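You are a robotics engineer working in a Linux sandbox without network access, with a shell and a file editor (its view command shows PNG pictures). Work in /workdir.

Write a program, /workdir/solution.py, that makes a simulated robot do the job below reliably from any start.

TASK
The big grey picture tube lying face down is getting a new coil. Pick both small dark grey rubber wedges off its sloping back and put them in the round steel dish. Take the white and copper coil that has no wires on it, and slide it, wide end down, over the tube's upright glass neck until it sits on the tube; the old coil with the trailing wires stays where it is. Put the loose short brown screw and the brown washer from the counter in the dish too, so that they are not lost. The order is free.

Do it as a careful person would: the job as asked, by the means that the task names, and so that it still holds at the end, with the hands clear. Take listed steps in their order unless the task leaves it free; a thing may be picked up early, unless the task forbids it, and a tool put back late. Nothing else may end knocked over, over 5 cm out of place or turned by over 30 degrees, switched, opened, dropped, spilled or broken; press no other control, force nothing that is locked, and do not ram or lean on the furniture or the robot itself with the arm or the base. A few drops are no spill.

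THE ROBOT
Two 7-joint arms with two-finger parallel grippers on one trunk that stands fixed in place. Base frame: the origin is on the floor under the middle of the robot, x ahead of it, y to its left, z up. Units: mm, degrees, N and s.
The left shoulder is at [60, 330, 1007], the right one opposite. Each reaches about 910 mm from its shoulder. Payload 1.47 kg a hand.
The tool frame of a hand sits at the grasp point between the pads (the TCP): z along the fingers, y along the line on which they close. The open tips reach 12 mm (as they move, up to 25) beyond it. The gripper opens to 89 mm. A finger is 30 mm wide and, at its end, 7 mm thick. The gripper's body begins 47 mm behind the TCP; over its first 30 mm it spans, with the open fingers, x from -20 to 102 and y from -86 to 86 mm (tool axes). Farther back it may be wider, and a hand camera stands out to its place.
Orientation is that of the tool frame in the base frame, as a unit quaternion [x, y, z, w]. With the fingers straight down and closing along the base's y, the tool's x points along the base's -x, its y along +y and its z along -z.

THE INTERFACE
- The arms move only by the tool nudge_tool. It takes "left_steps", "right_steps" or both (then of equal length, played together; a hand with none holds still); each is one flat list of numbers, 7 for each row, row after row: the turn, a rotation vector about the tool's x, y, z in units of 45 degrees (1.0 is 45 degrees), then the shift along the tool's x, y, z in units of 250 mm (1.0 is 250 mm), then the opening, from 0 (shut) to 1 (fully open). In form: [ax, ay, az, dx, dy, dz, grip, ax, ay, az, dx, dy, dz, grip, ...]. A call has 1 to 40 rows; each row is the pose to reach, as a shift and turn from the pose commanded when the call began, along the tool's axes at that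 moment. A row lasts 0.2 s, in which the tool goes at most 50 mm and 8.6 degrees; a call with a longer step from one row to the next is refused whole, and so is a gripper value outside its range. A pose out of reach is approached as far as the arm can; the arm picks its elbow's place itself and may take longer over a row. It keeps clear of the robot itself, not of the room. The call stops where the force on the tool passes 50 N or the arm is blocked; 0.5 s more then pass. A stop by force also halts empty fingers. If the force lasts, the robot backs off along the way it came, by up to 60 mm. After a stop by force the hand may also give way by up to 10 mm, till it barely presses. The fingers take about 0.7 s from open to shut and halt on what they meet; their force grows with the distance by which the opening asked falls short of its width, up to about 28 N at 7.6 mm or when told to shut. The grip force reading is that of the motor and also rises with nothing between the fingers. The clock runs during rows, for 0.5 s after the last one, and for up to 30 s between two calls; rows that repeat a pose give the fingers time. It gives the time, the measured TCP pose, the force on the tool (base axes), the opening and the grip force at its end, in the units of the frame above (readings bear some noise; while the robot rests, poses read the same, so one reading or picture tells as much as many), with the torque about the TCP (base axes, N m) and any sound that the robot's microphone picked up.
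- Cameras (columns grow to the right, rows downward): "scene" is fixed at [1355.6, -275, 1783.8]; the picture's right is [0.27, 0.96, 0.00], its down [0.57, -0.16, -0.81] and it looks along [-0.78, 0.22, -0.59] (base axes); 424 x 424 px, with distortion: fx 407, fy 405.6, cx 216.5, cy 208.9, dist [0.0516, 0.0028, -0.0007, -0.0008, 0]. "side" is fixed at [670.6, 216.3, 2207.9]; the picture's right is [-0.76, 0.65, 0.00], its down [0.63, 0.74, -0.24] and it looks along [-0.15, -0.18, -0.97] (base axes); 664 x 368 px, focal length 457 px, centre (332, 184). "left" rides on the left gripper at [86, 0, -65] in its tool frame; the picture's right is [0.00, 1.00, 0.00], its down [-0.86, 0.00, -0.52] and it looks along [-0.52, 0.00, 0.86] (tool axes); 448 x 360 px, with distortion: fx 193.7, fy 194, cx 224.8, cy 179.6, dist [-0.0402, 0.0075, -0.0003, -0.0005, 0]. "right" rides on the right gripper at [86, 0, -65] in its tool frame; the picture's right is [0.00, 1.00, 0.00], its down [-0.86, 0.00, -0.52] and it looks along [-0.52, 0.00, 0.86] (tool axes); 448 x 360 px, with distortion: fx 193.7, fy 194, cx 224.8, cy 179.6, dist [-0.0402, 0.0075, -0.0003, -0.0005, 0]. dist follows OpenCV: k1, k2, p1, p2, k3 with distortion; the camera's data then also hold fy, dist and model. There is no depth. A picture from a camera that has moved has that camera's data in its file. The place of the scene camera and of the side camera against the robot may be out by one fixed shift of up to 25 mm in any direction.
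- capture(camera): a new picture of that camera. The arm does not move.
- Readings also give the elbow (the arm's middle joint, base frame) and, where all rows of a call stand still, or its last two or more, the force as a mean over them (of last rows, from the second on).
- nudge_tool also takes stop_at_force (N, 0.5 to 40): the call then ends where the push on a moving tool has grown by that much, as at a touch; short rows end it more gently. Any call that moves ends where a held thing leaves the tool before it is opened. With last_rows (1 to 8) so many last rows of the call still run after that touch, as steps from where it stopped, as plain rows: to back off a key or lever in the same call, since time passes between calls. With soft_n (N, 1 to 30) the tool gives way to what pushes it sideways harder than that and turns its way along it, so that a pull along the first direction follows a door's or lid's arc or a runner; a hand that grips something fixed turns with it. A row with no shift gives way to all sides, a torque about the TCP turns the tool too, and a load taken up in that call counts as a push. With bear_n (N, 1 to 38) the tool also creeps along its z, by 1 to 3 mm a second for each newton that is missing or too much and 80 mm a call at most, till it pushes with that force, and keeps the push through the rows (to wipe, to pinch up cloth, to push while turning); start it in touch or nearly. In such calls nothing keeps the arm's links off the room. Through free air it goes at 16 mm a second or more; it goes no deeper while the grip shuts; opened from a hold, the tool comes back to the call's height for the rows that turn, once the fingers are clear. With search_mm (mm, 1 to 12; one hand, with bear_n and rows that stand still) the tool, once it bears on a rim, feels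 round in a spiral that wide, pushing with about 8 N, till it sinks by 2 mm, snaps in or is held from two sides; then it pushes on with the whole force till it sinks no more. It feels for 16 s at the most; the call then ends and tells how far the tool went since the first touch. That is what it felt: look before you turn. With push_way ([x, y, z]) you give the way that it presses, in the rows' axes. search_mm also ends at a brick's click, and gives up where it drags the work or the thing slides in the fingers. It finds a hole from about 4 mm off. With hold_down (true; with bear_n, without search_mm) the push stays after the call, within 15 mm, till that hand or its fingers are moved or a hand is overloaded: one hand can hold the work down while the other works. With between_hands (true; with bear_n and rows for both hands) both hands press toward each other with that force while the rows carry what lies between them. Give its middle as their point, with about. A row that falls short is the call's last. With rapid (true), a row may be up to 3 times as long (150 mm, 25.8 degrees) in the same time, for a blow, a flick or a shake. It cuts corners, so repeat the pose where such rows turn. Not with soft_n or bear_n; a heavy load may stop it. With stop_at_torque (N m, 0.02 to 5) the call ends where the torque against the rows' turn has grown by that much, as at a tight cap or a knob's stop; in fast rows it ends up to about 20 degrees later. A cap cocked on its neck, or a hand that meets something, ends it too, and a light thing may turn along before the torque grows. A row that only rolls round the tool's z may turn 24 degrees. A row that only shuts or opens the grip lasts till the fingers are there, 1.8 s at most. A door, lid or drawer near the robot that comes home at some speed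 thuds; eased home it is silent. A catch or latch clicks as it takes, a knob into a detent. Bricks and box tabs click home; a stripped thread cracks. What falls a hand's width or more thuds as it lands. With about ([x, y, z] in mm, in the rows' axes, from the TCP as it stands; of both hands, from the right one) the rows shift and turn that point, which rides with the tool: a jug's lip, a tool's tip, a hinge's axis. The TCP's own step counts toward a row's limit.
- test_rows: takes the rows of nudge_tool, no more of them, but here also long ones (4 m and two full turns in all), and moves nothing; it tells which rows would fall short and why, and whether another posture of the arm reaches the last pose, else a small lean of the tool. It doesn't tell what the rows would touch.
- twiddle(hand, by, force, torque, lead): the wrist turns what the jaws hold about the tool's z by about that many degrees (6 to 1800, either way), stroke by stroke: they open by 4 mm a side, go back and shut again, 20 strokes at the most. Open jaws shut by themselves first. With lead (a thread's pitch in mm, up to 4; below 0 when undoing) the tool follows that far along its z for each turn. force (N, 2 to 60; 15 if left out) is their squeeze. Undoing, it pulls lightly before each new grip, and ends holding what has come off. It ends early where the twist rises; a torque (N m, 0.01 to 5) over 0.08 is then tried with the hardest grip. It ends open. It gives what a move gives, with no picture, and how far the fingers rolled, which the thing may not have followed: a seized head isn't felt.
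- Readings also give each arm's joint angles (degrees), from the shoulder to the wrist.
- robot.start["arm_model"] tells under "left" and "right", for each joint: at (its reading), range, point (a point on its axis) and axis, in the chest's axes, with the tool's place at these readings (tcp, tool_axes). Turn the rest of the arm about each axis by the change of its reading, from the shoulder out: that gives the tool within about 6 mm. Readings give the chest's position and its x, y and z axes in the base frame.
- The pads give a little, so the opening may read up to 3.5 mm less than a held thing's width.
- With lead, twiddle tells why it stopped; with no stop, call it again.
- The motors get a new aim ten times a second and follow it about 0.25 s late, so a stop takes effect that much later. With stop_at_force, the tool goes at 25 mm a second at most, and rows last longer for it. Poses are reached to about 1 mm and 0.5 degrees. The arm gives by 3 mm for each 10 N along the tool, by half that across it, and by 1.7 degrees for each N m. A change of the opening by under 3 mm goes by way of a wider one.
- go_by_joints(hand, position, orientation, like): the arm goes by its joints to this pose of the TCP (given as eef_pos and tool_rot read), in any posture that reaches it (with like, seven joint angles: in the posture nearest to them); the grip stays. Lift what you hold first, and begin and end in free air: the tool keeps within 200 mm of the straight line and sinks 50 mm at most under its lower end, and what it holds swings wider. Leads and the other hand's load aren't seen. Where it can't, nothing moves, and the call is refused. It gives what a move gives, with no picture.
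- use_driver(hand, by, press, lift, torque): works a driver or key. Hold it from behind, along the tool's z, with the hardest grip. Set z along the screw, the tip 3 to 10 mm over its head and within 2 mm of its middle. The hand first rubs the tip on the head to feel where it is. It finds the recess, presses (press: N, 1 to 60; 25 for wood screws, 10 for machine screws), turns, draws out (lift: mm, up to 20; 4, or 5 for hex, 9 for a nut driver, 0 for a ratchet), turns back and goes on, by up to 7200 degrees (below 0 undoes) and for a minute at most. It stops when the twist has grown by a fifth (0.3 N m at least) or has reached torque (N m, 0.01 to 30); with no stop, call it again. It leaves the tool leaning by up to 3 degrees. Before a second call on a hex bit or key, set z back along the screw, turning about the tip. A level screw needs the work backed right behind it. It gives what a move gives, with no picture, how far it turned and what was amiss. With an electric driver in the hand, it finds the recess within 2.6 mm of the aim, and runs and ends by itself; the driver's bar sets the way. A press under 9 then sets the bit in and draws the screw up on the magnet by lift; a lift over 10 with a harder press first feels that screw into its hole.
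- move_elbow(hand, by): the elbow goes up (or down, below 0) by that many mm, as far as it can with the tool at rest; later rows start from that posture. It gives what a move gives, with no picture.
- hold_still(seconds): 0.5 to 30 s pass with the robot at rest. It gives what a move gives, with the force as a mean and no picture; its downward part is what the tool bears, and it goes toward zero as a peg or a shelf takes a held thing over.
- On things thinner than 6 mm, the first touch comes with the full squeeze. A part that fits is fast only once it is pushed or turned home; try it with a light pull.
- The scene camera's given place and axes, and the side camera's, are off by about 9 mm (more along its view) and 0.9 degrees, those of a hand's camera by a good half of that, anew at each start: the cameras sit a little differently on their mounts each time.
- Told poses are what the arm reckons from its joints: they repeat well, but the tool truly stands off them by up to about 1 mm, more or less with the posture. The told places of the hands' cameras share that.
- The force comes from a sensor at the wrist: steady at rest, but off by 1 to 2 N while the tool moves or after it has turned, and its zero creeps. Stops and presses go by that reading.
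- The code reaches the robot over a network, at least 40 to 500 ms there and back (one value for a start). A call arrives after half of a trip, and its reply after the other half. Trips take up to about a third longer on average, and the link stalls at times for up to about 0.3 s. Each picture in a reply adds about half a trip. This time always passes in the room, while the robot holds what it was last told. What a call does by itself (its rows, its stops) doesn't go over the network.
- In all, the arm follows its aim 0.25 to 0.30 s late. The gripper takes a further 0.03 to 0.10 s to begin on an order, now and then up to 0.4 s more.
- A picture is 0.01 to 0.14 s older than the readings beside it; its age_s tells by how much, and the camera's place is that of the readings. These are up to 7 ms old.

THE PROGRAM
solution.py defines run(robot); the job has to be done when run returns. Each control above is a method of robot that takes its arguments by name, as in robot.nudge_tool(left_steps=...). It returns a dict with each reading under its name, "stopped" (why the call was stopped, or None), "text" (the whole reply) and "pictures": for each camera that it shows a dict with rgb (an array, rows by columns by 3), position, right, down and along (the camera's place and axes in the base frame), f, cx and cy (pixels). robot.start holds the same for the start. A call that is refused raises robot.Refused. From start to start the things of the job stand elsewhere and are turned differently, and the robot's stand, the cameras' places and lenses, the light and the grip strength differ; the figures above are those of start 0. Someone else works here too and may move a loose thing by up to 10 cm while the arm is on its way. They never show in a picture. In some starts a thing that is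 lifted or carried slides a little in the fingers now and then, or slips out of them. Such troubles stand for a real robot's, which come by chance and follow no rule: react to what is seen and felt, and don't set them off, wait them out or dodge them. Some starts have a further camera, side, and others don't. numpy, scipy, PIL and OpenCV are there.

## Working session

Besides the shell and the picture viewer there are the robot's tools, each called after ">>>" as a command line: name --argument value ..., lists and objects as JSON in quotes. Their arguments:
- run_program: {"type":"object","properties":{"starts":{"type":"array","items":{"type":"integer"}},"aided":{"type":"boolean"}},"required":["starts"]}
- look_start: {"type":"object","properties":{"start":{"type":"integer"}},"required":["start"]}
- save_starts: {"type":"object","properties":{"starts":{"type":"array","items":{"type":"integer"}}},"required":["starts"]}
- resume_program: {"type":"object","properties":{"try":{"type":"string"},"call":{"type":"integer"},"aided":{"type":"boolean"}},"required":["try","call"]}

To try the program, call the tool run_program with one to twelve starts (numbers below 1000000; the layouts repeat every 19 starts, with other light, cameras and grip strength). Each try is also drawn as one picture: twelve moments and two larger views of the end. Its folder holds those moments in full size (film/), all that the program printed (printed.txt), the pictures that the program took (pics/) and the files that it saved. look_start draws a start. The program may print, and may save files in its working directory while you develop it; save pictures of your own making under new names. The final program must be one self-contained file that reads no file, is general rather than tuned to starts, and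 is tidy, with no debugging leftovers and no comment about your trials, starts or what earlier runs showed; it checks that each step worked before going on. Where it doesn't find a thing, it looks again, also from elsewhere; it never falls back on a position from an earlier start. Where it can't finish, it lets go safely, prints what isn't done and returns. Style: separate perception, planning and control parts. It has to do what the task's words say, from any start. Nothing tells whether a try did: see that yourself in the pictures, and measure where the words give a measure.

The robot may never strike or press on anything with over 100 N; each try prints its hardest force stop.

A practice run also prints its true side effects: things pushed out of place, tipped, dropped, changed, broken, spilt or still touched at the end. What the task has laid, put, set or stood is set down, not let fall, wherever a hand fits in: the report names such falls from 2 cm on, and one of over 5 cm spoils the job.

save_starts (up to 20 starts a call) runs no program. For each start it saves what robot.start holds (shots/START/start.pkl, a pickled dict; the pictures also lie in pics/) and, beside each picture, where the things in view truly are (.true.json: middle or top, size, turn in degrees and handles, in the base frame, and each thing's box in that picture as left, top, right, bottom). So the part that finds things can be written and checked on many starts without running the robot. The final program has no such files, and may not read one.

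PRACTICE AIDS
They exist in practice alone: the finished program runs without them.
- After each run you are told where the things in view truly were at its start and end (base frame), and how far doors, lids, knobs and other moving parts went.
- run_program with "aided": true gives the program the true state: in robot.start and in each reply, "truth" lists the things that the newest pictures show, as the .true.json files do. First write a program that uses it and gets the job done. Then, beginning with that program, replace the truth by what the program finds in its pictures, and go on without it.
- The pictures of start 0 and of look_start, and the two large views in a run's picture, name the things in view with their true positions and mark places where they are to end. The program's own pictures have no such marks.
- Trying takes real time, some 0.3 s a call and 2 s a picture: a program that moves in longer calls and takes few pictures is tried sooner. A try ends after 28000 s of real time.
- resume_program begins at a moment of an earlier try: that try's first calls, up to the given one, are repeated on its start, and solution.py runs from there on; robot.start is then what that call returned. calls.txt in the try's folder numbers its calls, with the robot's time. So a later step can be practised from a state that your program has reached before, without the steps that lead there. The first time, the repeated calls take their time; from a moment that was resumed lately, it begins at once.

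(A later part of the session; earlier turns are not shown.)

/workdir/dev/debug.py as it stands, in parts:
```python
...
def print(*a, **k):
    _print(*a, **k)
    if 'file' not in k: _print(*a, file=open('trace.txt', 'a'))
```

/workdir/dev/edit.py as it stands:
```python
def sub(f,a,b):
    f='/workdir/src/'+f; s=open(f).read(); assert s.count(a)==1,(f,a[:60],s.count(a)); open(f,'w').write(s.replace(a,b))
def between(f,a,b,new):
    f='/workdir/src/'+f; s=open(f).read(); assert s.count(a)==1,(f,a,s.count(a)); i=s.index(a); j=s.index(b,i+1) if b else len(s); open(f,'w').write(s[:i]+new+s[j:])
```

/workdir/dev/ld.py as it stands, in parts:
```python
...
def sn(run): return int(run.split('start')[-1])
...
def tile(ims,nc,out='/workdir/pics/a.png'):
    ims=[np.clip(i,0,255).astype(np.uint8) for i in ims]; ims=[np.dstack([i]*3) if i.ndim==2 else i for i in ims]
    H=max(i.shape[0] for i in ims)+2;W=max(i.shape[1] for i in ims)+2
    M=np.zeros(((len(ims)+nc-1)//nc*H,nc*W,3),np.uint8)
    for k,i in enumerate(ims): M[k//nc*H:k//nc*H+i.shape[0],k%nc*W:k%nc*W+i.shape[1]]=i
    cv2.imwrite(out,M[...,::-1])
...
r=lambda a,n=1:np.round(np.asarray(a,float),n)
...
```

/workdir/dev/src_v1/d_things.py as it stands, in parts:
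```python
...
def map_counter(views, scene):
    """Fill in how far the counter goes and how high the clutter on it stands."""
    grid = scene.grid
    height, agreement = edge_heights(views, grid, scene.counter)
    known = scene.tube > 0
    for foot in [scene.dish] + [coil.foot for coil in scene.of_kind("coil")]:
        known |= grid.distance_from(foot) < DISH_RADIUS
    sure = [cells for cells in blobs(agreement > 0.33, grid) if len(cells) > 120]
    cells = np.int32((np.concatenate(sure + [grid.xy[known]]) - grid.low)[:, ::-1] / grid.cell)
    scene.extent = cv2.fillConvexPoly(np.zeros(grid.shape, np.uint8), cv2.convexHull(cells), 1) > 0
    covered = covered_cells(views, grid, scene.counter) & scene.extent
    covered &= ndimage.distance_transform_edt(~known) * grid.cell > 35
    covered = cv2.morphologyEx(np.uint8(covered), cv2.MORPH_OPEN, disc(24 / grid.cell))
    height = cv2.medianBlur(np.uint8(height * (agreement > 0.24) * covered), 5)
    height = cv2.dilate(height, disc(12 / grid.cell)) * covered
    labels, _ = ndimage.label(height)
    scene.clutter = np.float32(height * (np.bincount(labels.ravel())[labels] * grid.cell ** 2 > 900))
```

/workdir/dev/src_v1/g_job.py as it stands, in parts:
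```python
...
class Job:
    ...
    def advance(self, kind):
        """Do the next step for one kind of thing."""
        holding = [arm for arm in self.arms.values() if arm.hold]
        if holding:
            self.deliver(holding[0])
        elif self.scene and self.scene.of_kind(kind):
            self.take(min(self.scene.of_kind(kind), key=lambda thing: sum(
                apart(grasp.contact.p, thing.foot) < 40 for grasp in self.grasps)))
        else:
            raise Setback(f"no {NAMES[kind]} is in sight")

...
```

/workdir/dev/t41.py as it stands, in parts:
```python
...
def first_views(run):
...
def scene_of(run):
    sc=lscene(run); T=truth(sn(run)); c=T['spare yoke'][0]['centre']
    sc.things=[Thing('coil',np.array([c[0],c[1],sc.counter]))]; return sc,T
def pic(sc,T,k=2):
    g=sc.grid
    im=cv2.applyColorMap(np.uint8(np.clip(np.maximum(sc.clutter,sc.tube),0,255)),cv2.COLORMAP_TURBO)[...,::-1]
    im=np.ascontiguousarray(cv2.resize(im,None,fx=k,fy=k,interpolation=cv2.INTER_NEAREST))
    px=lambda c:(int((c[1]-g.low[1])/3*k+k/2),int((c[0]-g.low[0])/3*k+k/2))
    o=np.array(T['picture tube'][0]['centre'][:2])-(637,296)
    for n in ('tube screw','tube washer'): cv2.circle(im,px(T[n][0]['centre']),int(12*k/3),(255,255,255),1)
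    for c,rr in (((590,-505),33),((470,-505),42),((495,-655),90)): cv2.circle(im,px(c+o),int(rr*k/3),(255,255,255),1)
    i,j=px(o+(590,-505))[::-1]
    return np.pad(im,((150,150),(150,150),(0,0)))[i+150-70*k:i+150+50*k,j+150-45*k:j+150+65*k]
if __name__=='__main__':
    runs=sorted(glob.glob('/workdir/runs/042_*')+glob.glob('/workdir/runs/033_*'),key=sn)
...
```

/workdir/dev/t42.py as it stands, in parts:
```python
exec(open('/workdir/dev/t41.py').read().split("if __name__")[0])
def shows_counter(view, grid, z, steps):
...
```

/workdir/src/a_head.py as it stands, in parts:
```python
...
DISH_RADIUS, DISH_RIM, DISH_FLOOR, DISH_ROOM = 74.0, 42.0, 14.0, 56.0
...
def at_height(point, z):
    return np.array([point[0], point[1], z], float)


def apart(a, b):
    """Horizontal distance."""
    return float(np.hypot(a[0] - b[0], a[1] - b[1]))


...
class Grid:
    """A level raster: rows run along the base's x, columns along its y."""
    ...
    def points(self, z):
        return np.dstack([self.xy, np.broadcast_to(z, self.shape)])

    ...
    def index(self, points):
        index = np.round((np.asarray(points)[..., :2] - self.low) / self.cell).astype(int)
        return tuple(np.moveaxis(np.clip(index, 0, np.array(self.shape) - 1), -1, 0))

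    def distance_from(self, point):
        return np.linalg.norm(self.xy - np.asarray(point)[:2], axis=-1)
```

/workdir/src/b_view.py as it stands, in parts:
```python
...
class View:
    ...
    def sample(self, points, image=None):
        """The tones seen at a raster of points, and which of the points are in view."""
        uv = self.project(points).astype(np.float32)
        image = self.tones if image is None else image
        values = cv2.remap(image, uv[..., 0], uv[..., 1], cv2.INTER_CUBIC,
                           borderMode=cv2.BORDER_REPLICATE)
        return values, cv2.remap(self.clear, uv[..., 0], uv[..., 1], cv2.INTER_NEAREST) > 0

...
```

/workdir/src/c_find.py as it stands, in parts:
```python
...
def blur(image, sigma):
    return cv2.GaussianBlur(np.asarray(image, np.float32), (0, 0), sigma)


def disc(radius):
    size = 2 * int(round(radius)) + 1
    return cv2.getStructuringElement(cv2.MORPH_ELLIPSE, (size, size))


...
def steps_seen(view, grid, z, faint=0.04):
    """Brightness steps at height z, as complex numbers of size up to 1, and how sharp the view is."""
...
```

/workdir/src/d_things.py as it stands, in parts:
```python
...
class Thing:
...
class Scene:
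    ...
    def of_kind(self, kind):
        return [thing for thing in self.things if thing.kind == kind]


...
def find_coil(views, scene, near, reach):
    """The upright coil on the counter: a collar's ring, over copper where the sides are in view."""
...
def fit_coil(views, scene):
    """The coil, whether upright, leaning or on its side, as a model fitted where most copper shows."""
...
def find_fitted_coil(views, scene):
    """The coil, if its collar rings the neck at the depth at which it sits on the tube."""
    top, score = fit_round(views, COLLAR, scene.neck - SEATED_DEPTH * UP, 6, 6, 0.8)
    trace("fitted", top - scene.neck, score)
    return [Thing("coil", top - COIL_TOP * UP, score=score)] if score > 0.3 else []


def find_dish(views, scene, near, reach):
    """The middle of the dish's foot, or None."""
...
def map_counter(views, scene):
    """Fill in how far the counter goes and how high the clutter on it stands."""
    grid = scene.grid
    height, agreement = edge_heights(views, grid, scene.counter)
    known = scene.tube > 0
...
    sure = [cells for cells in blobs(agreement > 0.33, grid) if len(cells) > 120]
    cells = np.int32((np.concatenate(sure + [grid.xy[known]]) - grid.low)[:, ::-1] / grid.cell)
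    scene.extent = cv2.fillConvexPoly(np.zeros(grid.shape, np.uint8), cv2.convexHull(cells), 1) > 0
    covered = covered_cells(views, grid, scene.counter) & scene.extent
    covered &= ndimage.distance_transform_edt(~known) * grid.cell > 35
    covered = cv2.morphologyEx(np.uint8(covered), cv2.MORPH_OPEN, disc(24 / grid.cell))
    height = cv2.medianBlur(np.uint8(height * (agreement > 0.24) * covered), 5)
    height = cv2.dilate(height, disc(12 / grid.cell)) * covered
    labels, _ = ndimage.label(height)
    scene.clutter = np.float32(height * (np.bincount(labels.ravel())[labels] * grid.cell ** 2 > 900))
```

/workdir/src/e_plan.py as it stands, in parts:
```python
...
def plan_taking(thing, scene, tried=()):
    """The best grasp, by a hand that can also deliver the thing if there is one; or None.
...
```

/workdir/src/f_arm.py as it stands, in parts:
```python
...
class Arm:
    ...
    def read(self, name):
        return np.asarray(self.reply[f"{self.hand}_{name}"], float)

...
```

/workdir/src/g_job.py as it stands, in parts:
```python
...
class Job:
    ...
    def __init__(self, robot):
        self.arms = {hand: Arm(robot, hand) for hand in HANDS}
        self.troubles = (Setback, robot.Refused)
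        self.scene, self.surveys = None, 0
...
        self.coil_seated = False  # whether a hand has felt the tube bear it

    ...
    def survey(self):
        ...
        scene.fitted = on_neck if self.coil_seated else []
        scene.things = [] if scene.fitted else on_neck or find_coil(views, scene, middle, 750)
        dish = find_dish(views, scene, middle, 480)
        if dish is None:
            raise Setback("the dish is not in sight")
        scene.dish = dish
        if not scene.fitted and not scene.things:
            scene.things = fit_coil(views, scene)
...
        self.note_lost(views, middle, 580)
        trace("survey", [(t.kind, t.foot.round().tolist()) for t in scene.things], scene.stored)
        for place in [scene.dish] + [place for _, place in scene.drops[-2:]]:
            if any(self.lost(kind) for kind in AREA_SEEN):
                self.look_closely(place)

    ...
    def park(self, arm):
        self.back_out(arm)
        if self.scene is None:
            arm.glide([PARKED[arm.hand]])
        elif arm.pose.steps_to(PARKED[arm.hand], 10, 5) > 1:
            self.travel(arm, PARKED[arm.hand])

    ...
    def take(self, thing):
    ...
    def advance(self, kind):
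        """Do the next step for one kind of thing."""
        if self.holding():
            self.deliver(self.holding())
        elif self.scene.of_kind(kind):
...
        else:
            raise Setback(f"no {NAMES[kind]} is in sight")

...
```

View /workdir/pics/a.png

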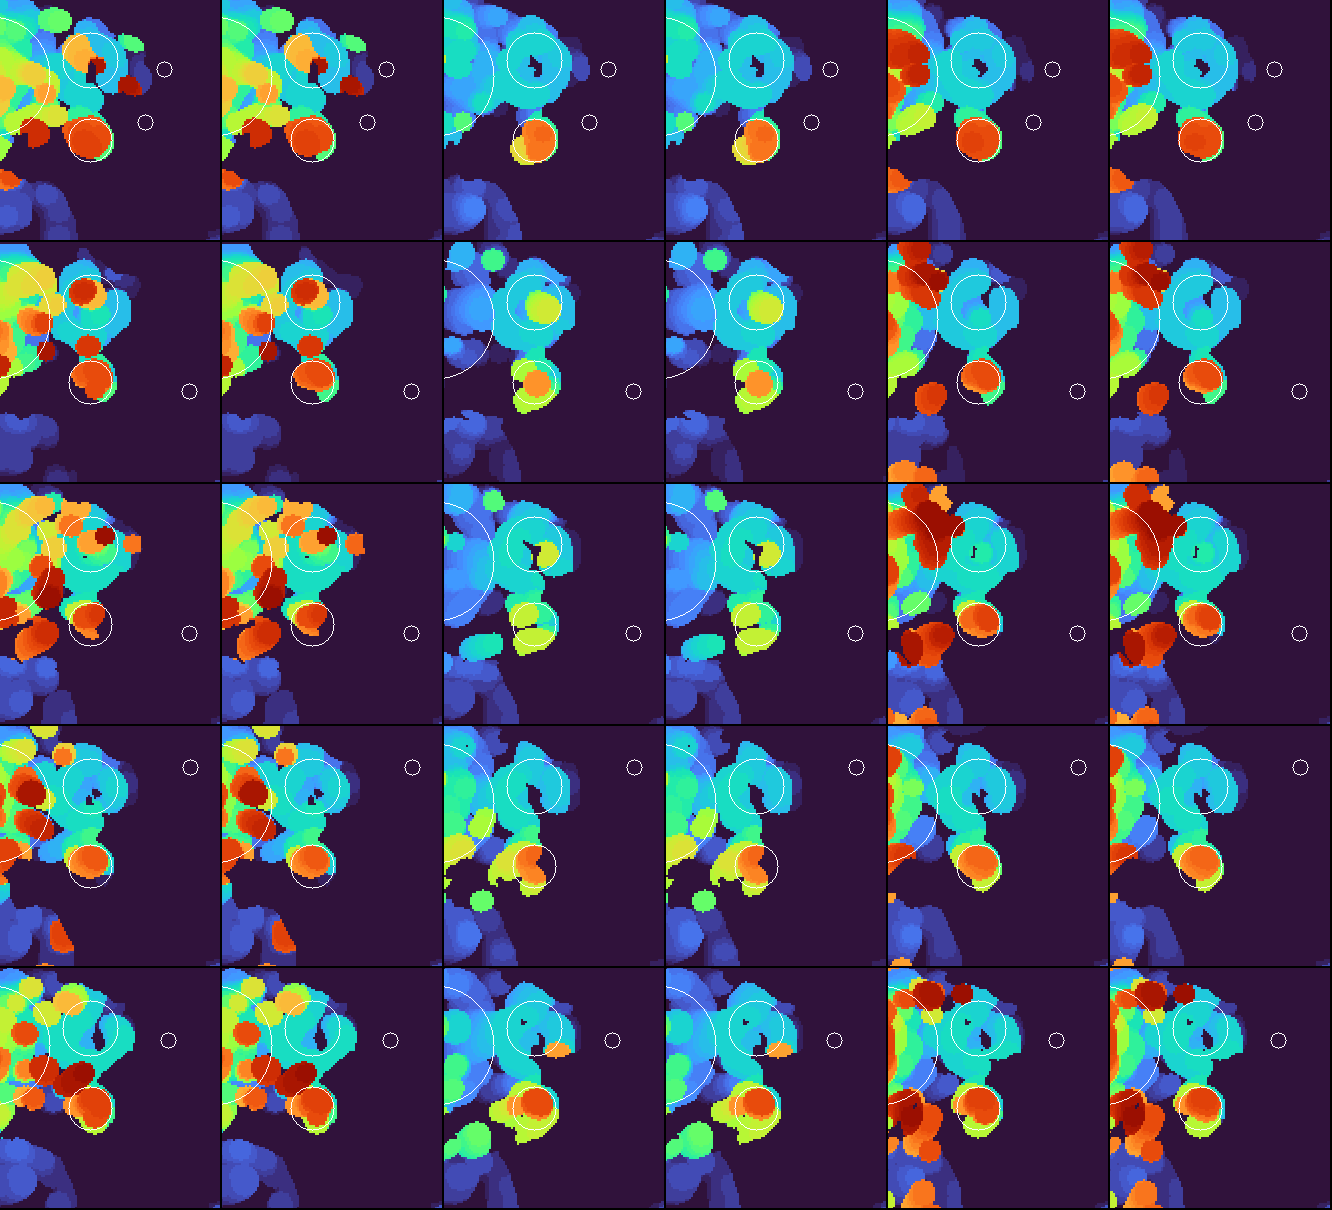

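```bash
cd /workdir && python3 - <<'E'
exec(open('dev/edit.py').read())
sub('g_job.py','''        self.scene, self.surveys = None, 0
        self.grasps = []  # all that were tried
''','''        self.scene, self.surveys = None, 0
        self.earlier_views = []  # of the survey before
        self.visits, self.grasps = [], []  # the places and the grasps that were tried
''')
sub('g_job.py','''        if self.scene is None:
            map_counter(views, scene)
            self.scene = scene
''','''        map_counter(views + self.earlier_views, scene)
        self.scene, self.earlier_views = scene, views
''')
sub('g_job.py','''            self.take(min(self.scene.of_kind(kind), key=lambda thing: sum(
                apart(grasp.contact.p, thing.foot) < 40 for grasp in self.grasps)))
''','''            thing = min(self.scene.of_kind(kind),
                        key=lambda thing: sum(apart(place, thing.foot) < 30 for place in self.visits))
            self.visits.append(thing.foot)
            self.take(thing)
''')
sub('d_things.py','''    for foot in [scene.dish] + [coil.foot for coil in scene.of_kind("coil")]:
        known |= grid.distance_from(foot) < DISH_RADIUS
''','''    for middle in [scene.dish] + [coil.middle for coil in scene.of_kind("coil")]:
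        known |= grid.distance_from(middle) < DISH_RADIUS
''')
E
cat > dev/t43.py <<'E'
exec(open('/workdir/dev/t41.py').read().split("if __name__")[0])
ims=[]
for run in sorted(glob.glob('/workdir/runs/04[2]_*')+glob.glob('/workdir/runs/03[23]_*')):
    try: V=first_views(run)
    except Exception as e: print(run,e); continue
    if len(V)<16: continue
    sc,T=scene_of(run)
    for k in range(8,min(len(V)-7,25),8):
        views=V[k:k+8]; sc.things=[]
        on=find_fitted_coil(views,sc); sc.things=[] if on else find_coil(views,sc,(650,-100),750)
        d=find_dish(views,sc,(650,-100),480); sc.dish=sc.dish if d is None else d
        if not on and not sc.things: sc.things=fit_coil(views,sc)
        t=time.time(); map_counter(V[k-8:k+8],sc); dt=time.time()-t
        coil=sc.things; sc.things=coil+[Thing('brass',at_height(T[n][0]['centre'],sc.counter)) for n in ('tube screw','tube washer')]
        print(run[-12:],k,round(dt),[(lambda g: g and (g.hand[0],round(g.contact.azimuth),round(g.contact.tilt),round(float(g.cost),1)))(plan_taking(t,sc)) for t in sc.things],flush=True)
        im=cv2.applyColorMap(np.uint8(np.clip(np.maximum(sc.clutter,sc.tube),0,255)),cv2.COLORMAP_TURBO)[...,::-1].copy()
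        im[~sc.extent]//=3
        for t in sc.things: cv2.circle(im,tuple(int(v) for v in sc.grid.index(t.middle)[::-1]),27 if t.kind=='coil' else 4,(255,255,255),1)
        cv2.circle(im,tuple(int(v) for v in sc.grid.index(sc.dish)[::-1]),25,(255,255,0),1)
        cv2.putText(im,run[-11:]+f' {k}',(150,230),0,0.45,(255,255,255)); ims.append(im[:,:330])
tile(ims,4)
E
timeout 560 python3 dev/t43.py
```

```text
/032_start22 8 8 [('r', 8, 60, 0.0), ('r', 74, 0, 0.3), ('r', 2, 6, 0.5)]
/032_start22 16 9 [('r', 8, 60, 0.0), ('r', 74, 0, 0.3), ('r', 2, 6, 0.5)]
/032_start22 24 9 [('r', 8, 60, 0.0), ('r', 74, 0, 0.3), ('r', 2, 6, 0.5)]
/032_start36 8 9 [('r', 14, 60, 0.0), ('r', -3, 0, 0.2), ('r', 17, 0, 0.0)]
/032_start36 16 9 [('r', 14, 60, 0.0), ('r', -3, 0, 0.2), ('r', 17, 0, 0.0)]
/032_start37 8 9 [('l', -36, 65, 2.7), ('r', 93, 0, 0.4), ('r', 0, 0, 0.0)]
/032_start37 16 9 [('l', -36, 65, 2.8), ('r', 93, 0, 0.4), ('r', 0, 0, 0.0)]
/032_start37 24 9 [('l', -36, 65, 2.9), ('r', 93, 0, 0.4), ('r', 0, 0, 0.0)]
/032_start39 8 9 [('l', -18, 60, 0.1), None, ('r', -130, 30, 3.1)]
/032_start40 8 8 [('l', -35, 60, 0.0), ('r', -1, 0, 0.1), ('r', -2, 0, 0.0)]
/032_start40 16 8 [('l', -35, 60, 0.0), ('r', -1, 0, 0.1), ('r', -2, 0, 0.0)]
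/032_start41 8 8 [('r', -16, 0, 0.0), ('r', 2, 6, 0.5)]
/032_start44 8 9 [('r', 15, 0, 0.2), ('r', 2, 0, 0.0)]
/032_start46 8 9 [('l', -38, 65, 0.7), ('r', -4, 0, 0.0), ('r', 60, 20, 2.5)]
/032_start46 16 9 [('l', -38, 65, 0.7), ('r', -4, 0, 0.0), ('r', 60, 20, 2.4)]
/032_start46 24 10 [('l', -38, 65, 0.7), ('r', -4, 0, 0.0), ('r', 60, 20, 2.5)]
/033_start37 8 9 [('l', -36, 65, 1.7), ('r', 93, 0, 0.4), ('r', 0, 0, 0.0)]
/033_start37 16 8 [('l', -19, 60, 0.1), ('r', 93, 0, 0.4), ('r', 0, 0, 0.0)]
/033_start37 24 7 [('r', -169, -42, 2.9), ('r', 93, 0, 0.4), ('r', 0, 0, 0.0)]
/033_start46 8 8 [('r', -4, 0, 0.0), ('r', 0, 6, 0.5)]
/033_start48 8 8 [('r', -7, 0, 0.0), ('r', 3, 0, 0.0)]
/033_start49 8 8 [('l', -16, 65, 1.7), ('r', -3, 0, 0.0), ('r', 45, 0, 0.0)]
/033_start50 8 9 [('l', -18, 60, 0.1), ('r', 2, 6, 0.5), ('r', -3, 0, 0.0)]
/042_start58 8 9 [('l', -15, 60, 0.1), ('r', 66, 0, 0.2), ('r', -25, 20, 2.7)]
/042_start58 16 9 [('r', 6, 0, 0.1), ('r', -25, 20, 2.7)]
/042_start58 24 9 [('r', 111, 0, 0.5), ('r', -25, 20, 2.7)]
/042_start67 8 9 [('l', -17, 60, 0.1), ('r', -7, 0, 0.0), ('r', 3, 0, 0.0)]
/042_start67 16 8 [('r', -7, 0, 0.0), ('r', 3, 0, 0.0)]
/042_start67 24 9 [('r', -7, 0, 0.0), ('r', 3, 0, 0.0)]
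```

View /workdir/pics/a.png

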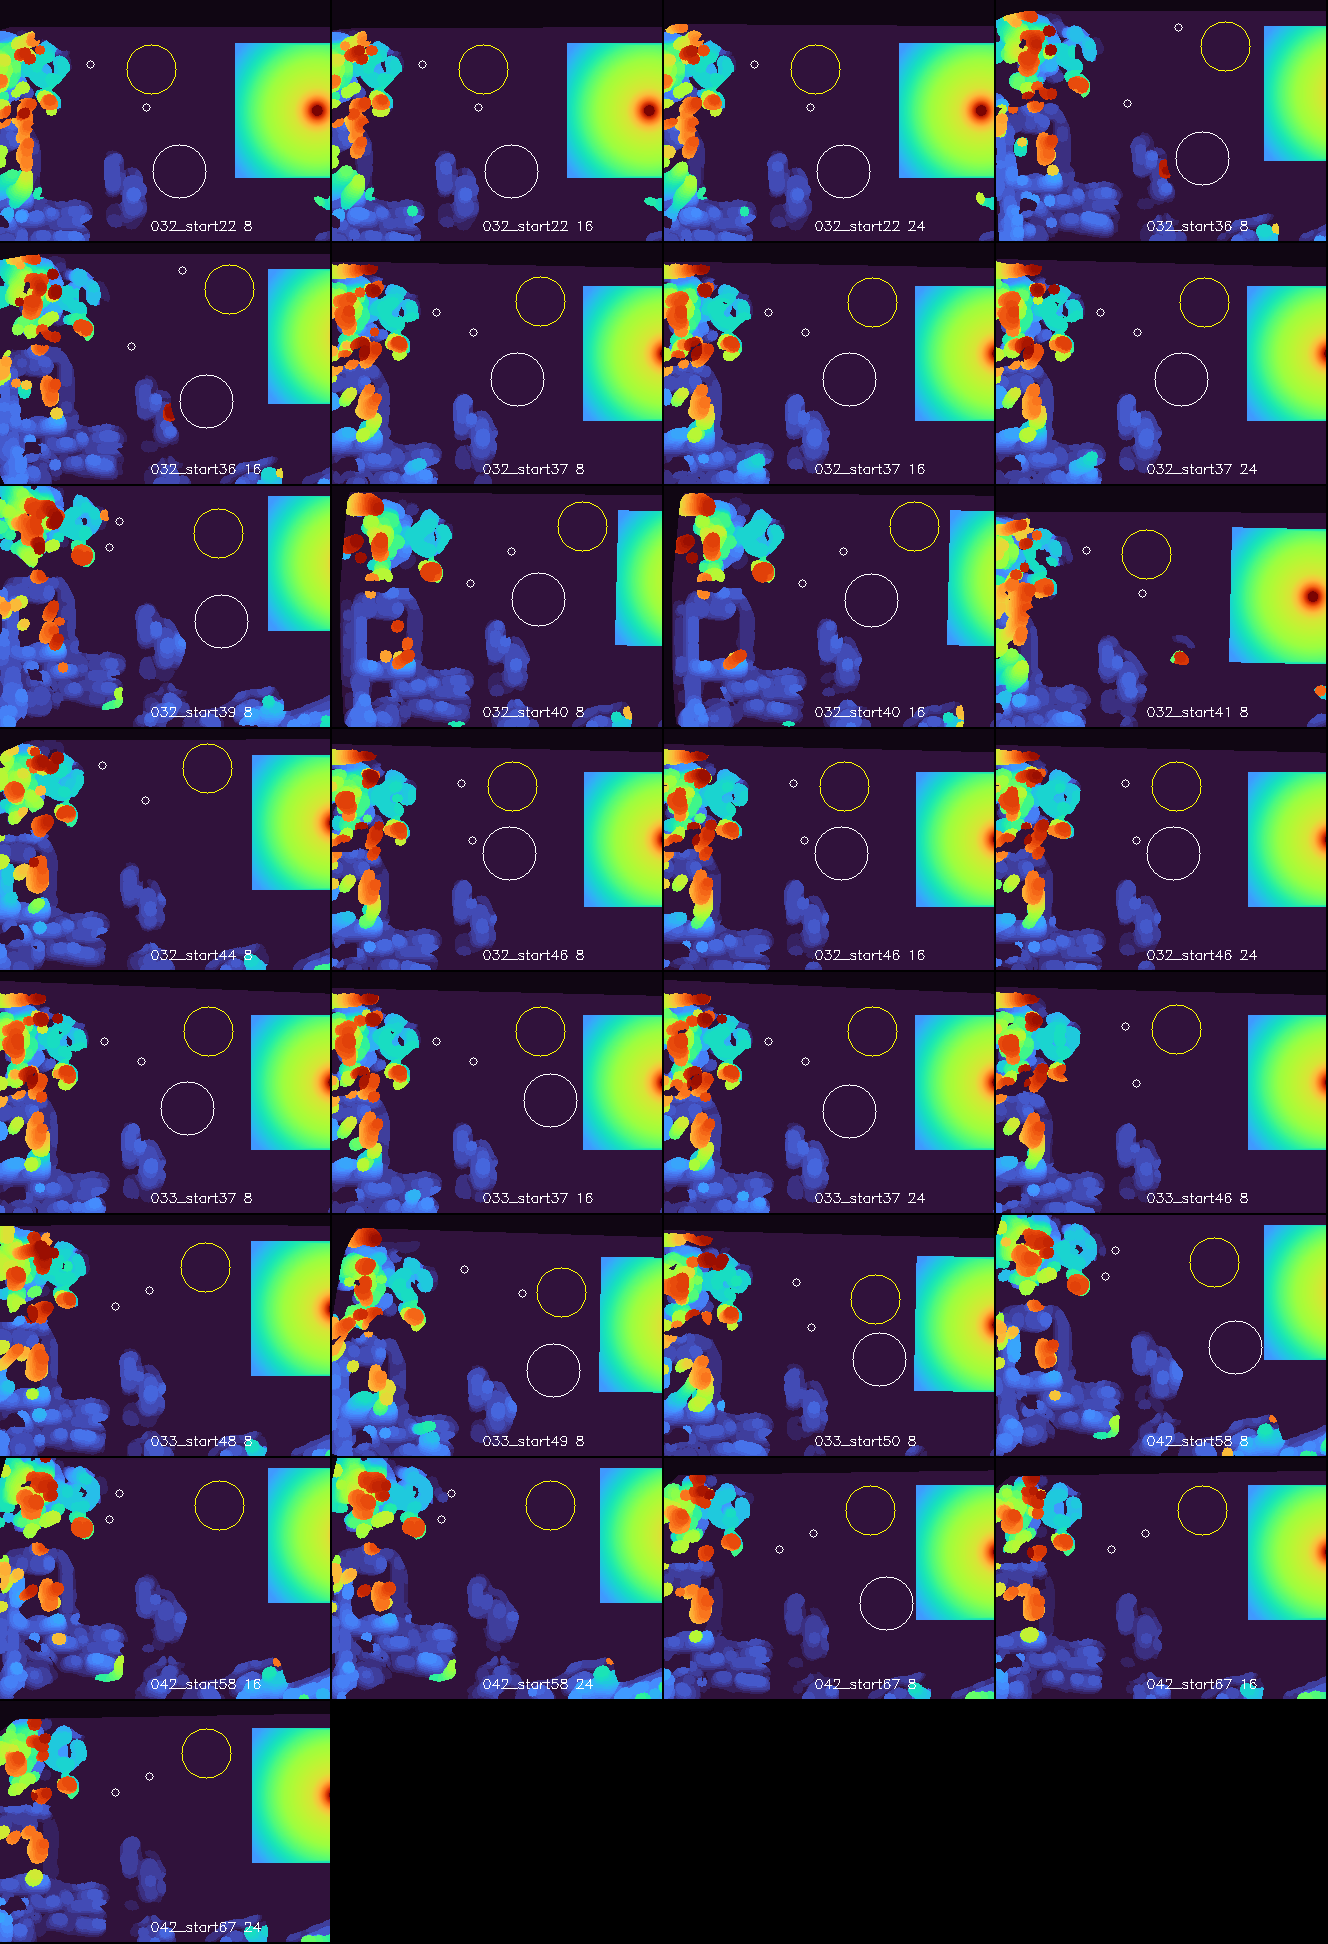

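```bash
cd /workdir && cat > dev/t44.py <<'E'
exec(open('/workdir/dev/t41.py').read().split("if __name__")[0])
ims=[]
for run in ['032_start39','042_start58']:
    run='/workdir/runs/'+run; V=first_views(run)[:16]; sc,T=scene_of(run)
    g=Grid((410,-570),(640,-350),1.0)
    for v in V:
        c,seen=v.sample(g.points(sc.counter),v.rgb.astype(np.float32))
        if seen.mean()>0.5: ims.append(c*seen[...,None]*1.2); 
        t,s=v.sample(np.array([[[470,-435,sc.counter],[500,-440,sc.counter],[480,-450,sc.counter],[560,-380,sc.counter]]]))
        print(v.hand,r(v.p,0),s[0]*1,r(t[0],2).tolist())
    while len(ims)%6: ims.append(np.zeros((5,5,3)))
tile(ims,6)
E
python3 dev/t44.py
```

```text
left [ 410.  328. 1436.] [0 0 0 0] [[0.08, 0.01, -0.0], [0.09, 0.01, 0.01], [0.08, 0.02, 0.0], [0.06, -0.0, -0.02]]
left [ 485.  112. 1437.] [0 0 0 1] [[0.02, -0.04, -0.16], [-0.24, -0.0, 0.01], [-0.37, 0.03, 0.07], [-0.14, -0.01, -0.0]]
left [ 585.  299. 1426.] [0 0 0 0] [[0.11, -0.01, -0.05], [0.08, -0.01, -0.04], [0.09, -0.01, -0.04], [0.05, -0.0, -0.02]]
left [ 453.  485. 1436.] [1 1 1 1] [[0.03, 0.0, 0.0], [-0.17, 0.01, 0.04], [0.01, -0.02, -0.04], [0.01, -0.0, -0.02]]
right [ 411. -332. 1443.] [1 1 1 1] [[0.04, 0.01, 0.02], [-0.16, 0.02, 0.06], [-0.04, -0.01, -0.01], [0.0, -0.01, -0.0]]
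right [ 533. -120. 1431.] [1 1 1 1] [[-0.04, 0.01, 0.03], [-0.34, 0.02, 0.07], [-0.16, -0.01, -0.01], [-0.13, 0.0, 0.02]]
right [ 664. -258. 1394.] [1 1 1 1] [[0.11, 0.0, -0.02], [-0.14, 0.01, 0.02], [0.03, -0.01, -0.04], [-0.02, -0.01, -0.01]]
right [ 467. -486. 1414.] [0 0 0 0] [[-1.05, -0.03, -0.14], [-1.02, -0.05, -0.13], [-1.05, -0.03, -0.13], [-1.34, -0.01, -0.1]]
left [ 435.  221. 1436.] [0 0 0 0] [[-0.08, 0.01, 0.02], [0.06, -0.02, -0.04], [0.06, -0.02, -0.03], [-0.05, -0.0, -0.01]]
left [ 497.   31. 1426.] [1 1 1 1] [[0.01, 0.01, 0.02], [-0.15, 0.0, 0.04], [-0.04, -0.02, -0.04], [-0.04, -0.0, -0.01]]
left [ 598.  176. 1430.] [1 1 0 1] [[-0.03, 0.01, 0.02], [-0.15, 0.0, 0.02], [-0.05, -0.02, -0.05], [-0.04, -0.0, -0.02]]
left [ 546.  410. 1443.] [0 0 0 0] [[0.13, -0.04, -0.06], [0.12, -0.04, -0.05], [0.13, -0.04, -0.06], [0.1, -0.02, -0.04]]
right [ 455. -414. 1410.] [0 1 1 1] [[0.02, 0.01, 0.03], [-0.18, 0.02, 0.06], [-0.06, -0.02, -0.02], [-0.03, -0.0, -0.01]]
right [ 620. -389. 1386.] [1 1 1 0] [[0.06, 0.01, 0.01], [-0.17, 0.02, 0.06], [-0.02, -0.01, -0.03], [-0.12, -0.01, -0.03]]
right [ 588. -125. 1402.] [1 1 1 1] [[0.03, 0.01, 0.01], [-0.19, 0.01, 0.06], [-0.03, -0.01, -0.03], [-0.04, 0.0, -0.0]]
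right [ 474. -158. 1433.] [0 0 0 1] [[-1.06, -0.04, -0.14], [-0.99, -0.02, -0.02], [-1.06, -0.04, -0.14], [-0.01, -0.01, 0.01]]
left [ 414.  326. 1444.] [0 0 0 0] [[0.08, 0.02, 0.01], [0.06, 0.02, 0.03], [0.07, 0.02, 0.01], [-0.02, 0.01, 0.0]]
left [ 487.  111. 1446.] [0 0 0 1] [[-0.13, 0.0, 0.01], [-0.37, 0.02, 0.04], [-0.45, 0.04, 0.06], [-0.17, 0.02, 0.03]]
left [ 592.  295. 1433.] [0 0 0 0] [[0.11, -0.0, -0.04], [0.06, 0.0, -0.02], [0.11, -0.0, -0.03], [-0.02, 0.01, -0.0]]
left [ 452.  481. 1446.] [1 1 1 1] [[-0.06, 0.01, 0.01], [-0.3, 0.03, 0.04], [-0.24, -0.0, -0.01], [-0.13, 0.01, 0.02]]
right [ 412. -330. 1432.] [1 1 1 1] [[-0.07, 0.03, 0.05], [-0.32, 0.02, 0.08], [-0.18, 0.02, 0.02], [-0.15, 0.01, 0.03]]
right [ 533. -120. 1422.] [1 1 1 1] [[-0.07, 0.03, 0.03], [-0.4, 0.03, 0.1], [-0.26, 0.0, 0.01], [-0.19, 0.02, 0.04]]
right [ 662. -255. 1383.] [1 1 1 1] [[0.06, 0.0, -0.01], [-0.23, 0.02, 0.04], [-0.06, 0.0, -0.03], [-0.08, 0.0, 0.04]]
right [ 466. -485. 1402.] [0 0 0 0] [[-1.12, -0.05, -0.17], [-1.09, -0.07, -0.2], [-1.12, -0.08, -0.18], [-1.3, -0.06, -0.14]]
left [ 439.  218. 1446.] [0 0 0 0] [[-0.05, 0.02, 0.03], [-0.01, -0.0, -0.01], [0.07, -0.0, -0.01], [-0.14, 0.02, 0.03]]
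left [ 499.   26. 1435.] [1 1 1 1] [[-0.04, 0.02, 0.03], [-0.29, 0.04, 0.06], [-0.15, -0.0, -0.01], [-0.14, 0.01, 0.03]]
left [ 603.  172. 1437.] [1 1 1 1] [[-0.02, 0.0, -0.01], [-0.28, 0.02, 0.05], [-0.24, 0.0, -0.02], [-0.14, 0.01, 0.02]]
left [ 553.  407. 1451.] [0 0 0 0] [[0.11, -0.0, -0.02], [0.07, -0.0, -0.01], [0.08, 0.0, -0.02], [0.02, 0.01, 0.0]]
right [ 453. -414. 1400.] [0 1 1 1] [[-0.21, 0.01, 0.05], [-0.36, 0.04, 0.07], [-0.18, 0.01, 0.0], [-0.14, 0.01, 0.03]]
right [ 618. -388. 1375.] [1 1 1 0] [[-0.02, 0.01, 0.03], [-0.3, 0.03, 0.06], [-0.08, -0.0, 0.0], [-0.37, 0.01, 0.02]]
right [ 587. -126. 1391.] [1 1 1 1] [[-0.02, 0.02, 0.02], [-0.34, 0.04, 0.06], [-0.14, 0.0, -0.01], [-0.15, 0.02, 0.03]]
right [ 477. -156. 1423.] [0 0 0 1] [[-0.81, -0.02, -0.08], [-0.32, 0.04, 0.06], [-0.68, -0.02, -0.04], [-0.11, 0.02, 0.03]]
```

View /workdir/pics/a.png

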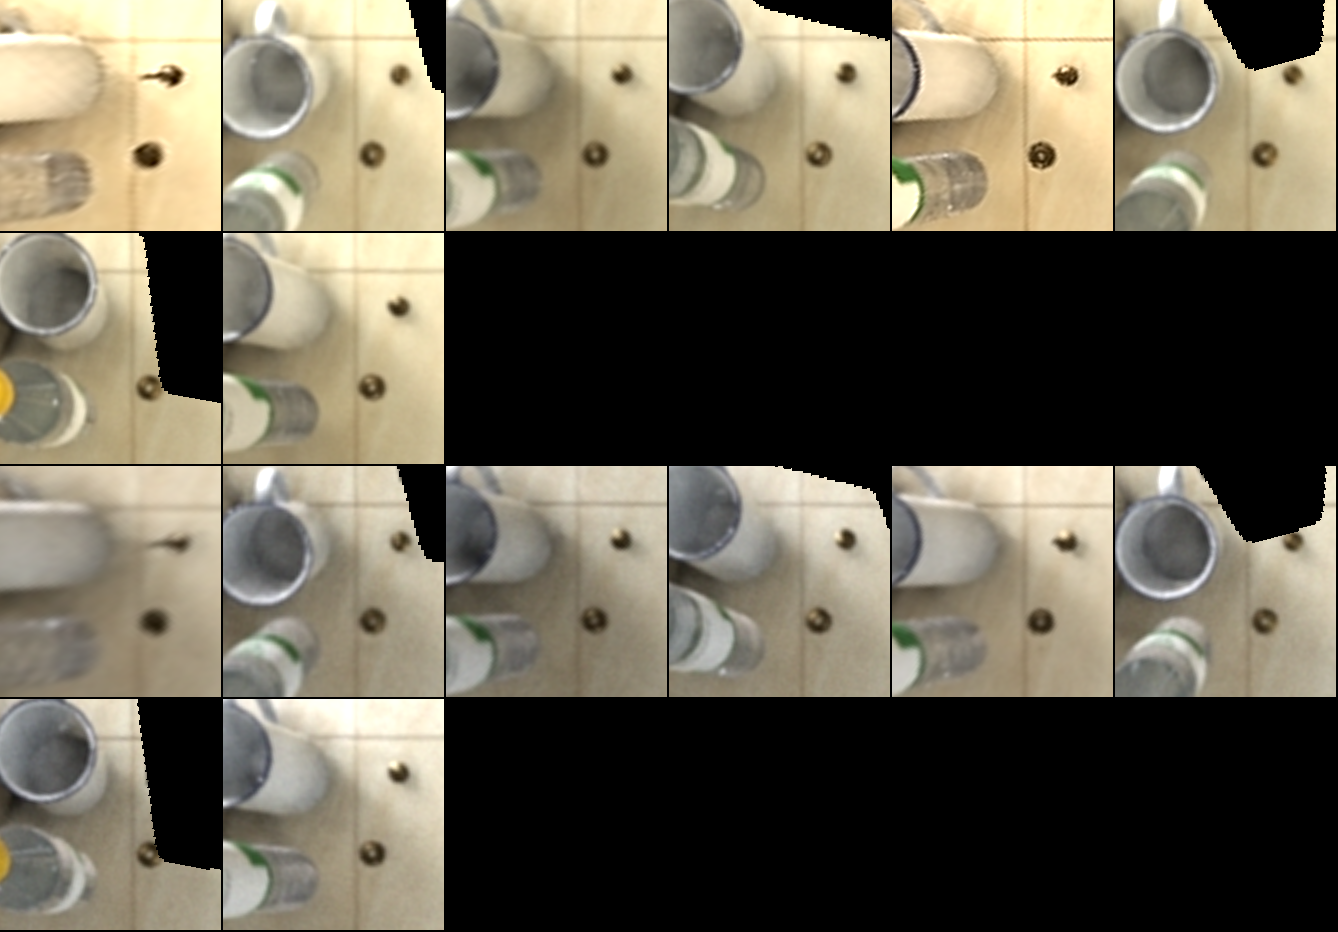

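```bash
cd /workdir && cat > dev/t45.py <<'E'
exec(open('/workdir/dev/t41.py').read().split("if __name__")[0])
old_cov=covered_cells; _eh=edge_heights
def new_cov(views, grid, counter):
    steps, weights = map(np.array, zip(*(steps_seen(view, grid, counter) for view in views)))
    count = (weights > 0).sum(0)
    shared = (steps * (weights > 0)).sum(0) / np.maximum(count, 1)
    plain = 0
    for view, step in zip(views, steps):
        tones, seen = view.sample(grid.points(counter))
        light, red, yellow = blur(tones, 1.0).transpose(2, 0, 1)
        smooth = blur(np.abs(step - shared), 2.0) < SM
        plain += seen & smooth & (light > -0.6) & (np.abs(red) < 0.06) & (np.abs(yellow) < 0.1)
    return (plain < FR * count) & old_cov(views,grid,counter)
def measures(sc,T):
    g=sc.grid; o=np.array(T['picture tube'][0]['centre'][:2])-(637,296)
    db,dm=g.distance_from(o+(590,-505)),g.distance_from(o+(470,-505))
    side=(g.xy[...,1]>o[1]-505)&(g.xy[...,1]<o[1]-380)&(g.xy[...,0]>o[0]+440)&(g.xy[...,0]<o[0]+650)
    def gap(ring,h):
        d=ndimage.distance_transform_edt(sc.clutter<h)*3; return int(d[ring&side].max())
    false=int(9*((sc.clutter>95)&side&(db>48)&(dm>44)).sum())
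    return gap(db<33,130),gap(dm<42,65),false
if __name__=='__main__':
    runs=sorted(glob.glob('/workdir/runs/04[2]_*')+glob.glob('/workdir/runs/03[23]_*'),key=lambda r:sn(r)%19)
    part=int(sys.argv[1]); out=[]
    for run in runs[part::2]:
        try: V=first_views(run)
        except Exception as e: continue
        for views in [V[:8]]+[V[:16]]*(len(V)>=16):
            sc,T=scene_of(run); eh=_eh(views,sc.grid,sc.counter); edge_heights=lambda *a:eh
            row=[];ims=[]
            for covered_cells,SM,FR in ((old_cov,0,0),(new_cov,0.25,0.6),(new_cov,0.3,0.5),(new_cov,0.3,0.7)):
                map_counter(views,sc); row.append(measures(sc,T)); ims.append(pic(sc,T))
            print(run[-11:],len(views),row,flush=True); out.append((run,len(views),row,ims,eh))
    pickle.dump(out,open(f'/tmp/t45_{part}.pkl','wb'))
E
(timeout 570 python3 dev/t45.py 0 > /tmp/a0.txt 2>&1 &) ; timeout 570 python3 dev/t45.py 1 > /tmp/a1.txt 2>&1; sleep 20; cat /tmp/a0.txt /tmp/a1.txt
```

```text
042_start57 8 [(10, 10, 0), (10, 12, 0), (10, 29, 0), (10, 27, 0)]
042_start58 8 [(6, 9, 1269), (6, 33, 0), (6, 39, 0), (6, 36, 0)]
042_start58 16 [(3, 8, 0), (3, 26, 0), (6, 36, 0), (3, 29, 0)]
042_start59 8 [(12, 6, 135), (12, 6, 135), (12, 9, 54), (12, 9, 126)]
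042_start60 8 [(9, 9, 63), (9, 37, 63), (12, 38, 54), (9, 37, 63)]
032_start22 8 [(15, 16, 999), (15, 18, 873), (15, 27, 657), (15, 27, 954)]
032_start22 16 [(6, 15, 0), (9, 15, 0), (10, 34, 0), (10, 33, 0)]
032_start42 8 [(12, 10, 0), (12, 15, 0), (12, 34, 0), (12, 27, 0)]
032_start43 8 [(9, 6, 0), (9, 6, 0), (9, 18, 0), (9, 15, 0)]
032_start44 8 [(9, 12, 0), (10, 27, 0), (12, 32, 0), (10, 30, 0)]
032_start44 16 [(12, 9, 0), (12, 12, 0), (12, 24, 0), (12, 12, 0)]
032_start45 8 [(21, 10, 126), (25, 33, 126), (25, 39, 99), (25, 39, 126)]
033_start46 8 [(20, 12, 0), (24, 12, 0), (25, 20, 0), (21, 12, 0)]
033_start46 16 [(20, 3, 0), (24, 8, 0), (25, 17, 0), (24, 9, 0)]
042_start66 8 [(6, 9, 99), (6, 9, 99), (6, 33, 99), (6, 9, 99)]
042_start67 8 [(6, 12, 279), (6, 18, 279), (6, 24, 279), (6, 21, 279)]
042_start67 16 [(15, 8, 0), (15, 8, 0), (15, 12, 0), (15, 12, 0)]
042_start68 8 [(13, 12, 369), (13, 12, 369), (13, 12, 369), (13, 12, 369)]
033_start50 8 [(10, 4, 144), (10, 6, 144), (10, 15, 144), (10, 6, 144)]
033_start50 16 [(8, 4, 0), (8, 4, 0), (9, 10, 0), (8, 6, 0)]
033_start52 8 [(15, 10, 0), (15, 27, 0), (15, 33, 0), (15, 30, 0)]
033_start54 8 [(30, 9, 396), (30, 33, 378), (30, 39, 81), (30, 36, 81)]
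032_start36 8 [(18, 9, 0), (18, 40, 0), (18, 44, 0), (18, 43, 0)]
032_start36 16 [(12, 15, 0), (12, 46, 0), (12, 47, 0), (12, 46, 0)]
033_start56 8 [(19, 12, 0), (21, 12, 0), (25, 18, 0), (21, 12, 0)]
032_start38 8 [(15, 16, 0), (15, 41, 0), (15, 44, 0), (15, 42, 0)]
032_start39 8 [(6, 3, 459), (6, 18, 0), (6, 31, 0), (6, 31, 0)]
032_start39 16 [(6, 13, 729), (6, 30, 0), (6, 31, 0), (6, 30, 0)]
032_start40 8 [(12, 9, 0), (12, 9, 0), (12, 18, 0), (12, 9, 0)]
032_start40 16 [(6, 6, 0), (6, 6, 0), (6, 16, 0), (6, 6, 0)]
032_start41 8 [(15, 16, 234), (15, 45, 234), (15, 49, 81), (15, 48, 234)]
032_start41 16 [(12, 15, 0), (12, 50, 0), (12, 51, 0), (12, 50, 0)]
042_start61 8 [(16, 16, 855), (16, 30, 0), (16, 32, 0), (16, 29, 0)]
042_start62 8 [(18, 8, 0), (18, 9, 0), (18, 34, 0), (18, 9, 0)]
042_start63 8 [(3, 10, 0), (9, 15, 0), (10, 33, 0), (6, 29, 0)]
042_start64 8 [(6, 15, 648), (12, 39, 603), (12, 42, 513), (6, 33, 612)]
042_start65 8 [(9, 17, 0), (9, 17, 0), (10, 17, 0), (9, 17, 0)]
032_start46 8 [(18, 9, 0), (19, 10, 0), (21, 18, 0), (18, 9, 0)]
032_start46 16 [(3, 3, 0), (8, 6, 0), (19, 13, 0), (10, 9, 0)]
033_start47 8 [(15, 9, 0), (15, 34, 0), (15, 41, 0), (15, 34, 0)]
033_start48 8 [(18, 4, 648), (18, 15, 0), (21, 29, 0), (20, 28, 0)]
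033_start48 16 [(12, 6, 0), (12, 18, 0), (12, 38, 0), (12, 24, 0)]
033_start49 8 [(15, 15, 144), (15, 40, 144), (15, 40, 144), (15, 40, 144)]
033_start49 16 [(4, 9, 0), (6, 42, 0), (8, 42, 0), (6, 42, 0)]
033_start51 8 [(12, 10, 576), (12, 24, 567), (12, 30, 513), (12, 22, 567)]
033_start53 8 [(10, 12, 0), (10, 15, 0), (10, 28, 0), (10, 26, 0)]
033_start55 8 [(9, 9, 900), (9, 22, 27), (9, 28, 27), (9, 24, 27)]
033_start37 8 [(3, 15, 90), (6, 15, 90), (10, 34, 81), (6, 15, 90)]
033_start37 16 [(3, 15, 0), (6, 15, 0), (8, 18, 0), (8, 15, 0)]
032_start37 8 [(15, 13, 144), (15, 13, 144), (15, 13, 144), (15, 13, 144)]
032_start37 16 [(4, 12, 0), (4, 12, 0), (8, 15, 0), (6, 12, 0)]
```

```bash
cd /workdir && cat > dev/t46.py <<'E'
exec(open('/workdir/dev/t45.py').read().split("if __name__")[0])
out=pickle.load(open('/tmp/t45_0.pkl','rb'))+pickle.load(open('/tmp/t45_1.pkl','rb'))
for run,n,row,ims,(h,a) in out:
    sc,T=scene_of(run); g=sc.grid; V=first_views(run)[:n]
    cov=cv2.morphologyEx(np.uint8(old_cov(V,g,sc.counter)), cv2.MORPH_OPEN, disc(24 / g.cell))>0
    o=np.array(T['picture tube'][0]['centre'][:2])-(637,296)
    db,dm=g.distance_from(o+(590,-505)),g.distance_from(o+(470,-505))
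    side=(g.xy[...,1]>o[1]-505)&(g.xy[...,1]<o[1]-380)&(g.xy[...,0]>o[0]+440)&(g.xy[...,0]<o[0]+650)
    f=cov&side&(h>100)&(db>40)&(dm>36)&(a>0.24); cap=cov&(db<25)&(h>170); rim=cov&(dm<50)&(h>65)&(h<95)
    q=lambda m:(int(m.sum()),r(np.percentile(a[m],(50,90)),2).tolist() if m.any() else '')
    print(run[-11:],n,row[0],'false',q(f),'cap',q(cap),'rim',q(rim))
E
timeout 570 python3 dev/t46.py
```

```text
Traceback (most recent call last):
  File "/workdir/dev/t46.py", line 1, in <module>
    exec(open('/workdir/dev/t45.py').read().split("if __name__")[0])
    ~~~~^^^^^^^^^^^^^^^^^^^^^^^^^^^^^^^^^^^^^^^^^^^^^^^^^^^^^^^^^^^^
  File "<string>", line 1
    exec(open('/workdir/dev/t41.py').read().split("
                                                  ^
SyntaxError: unterminated string literal (detected at line 1)
```

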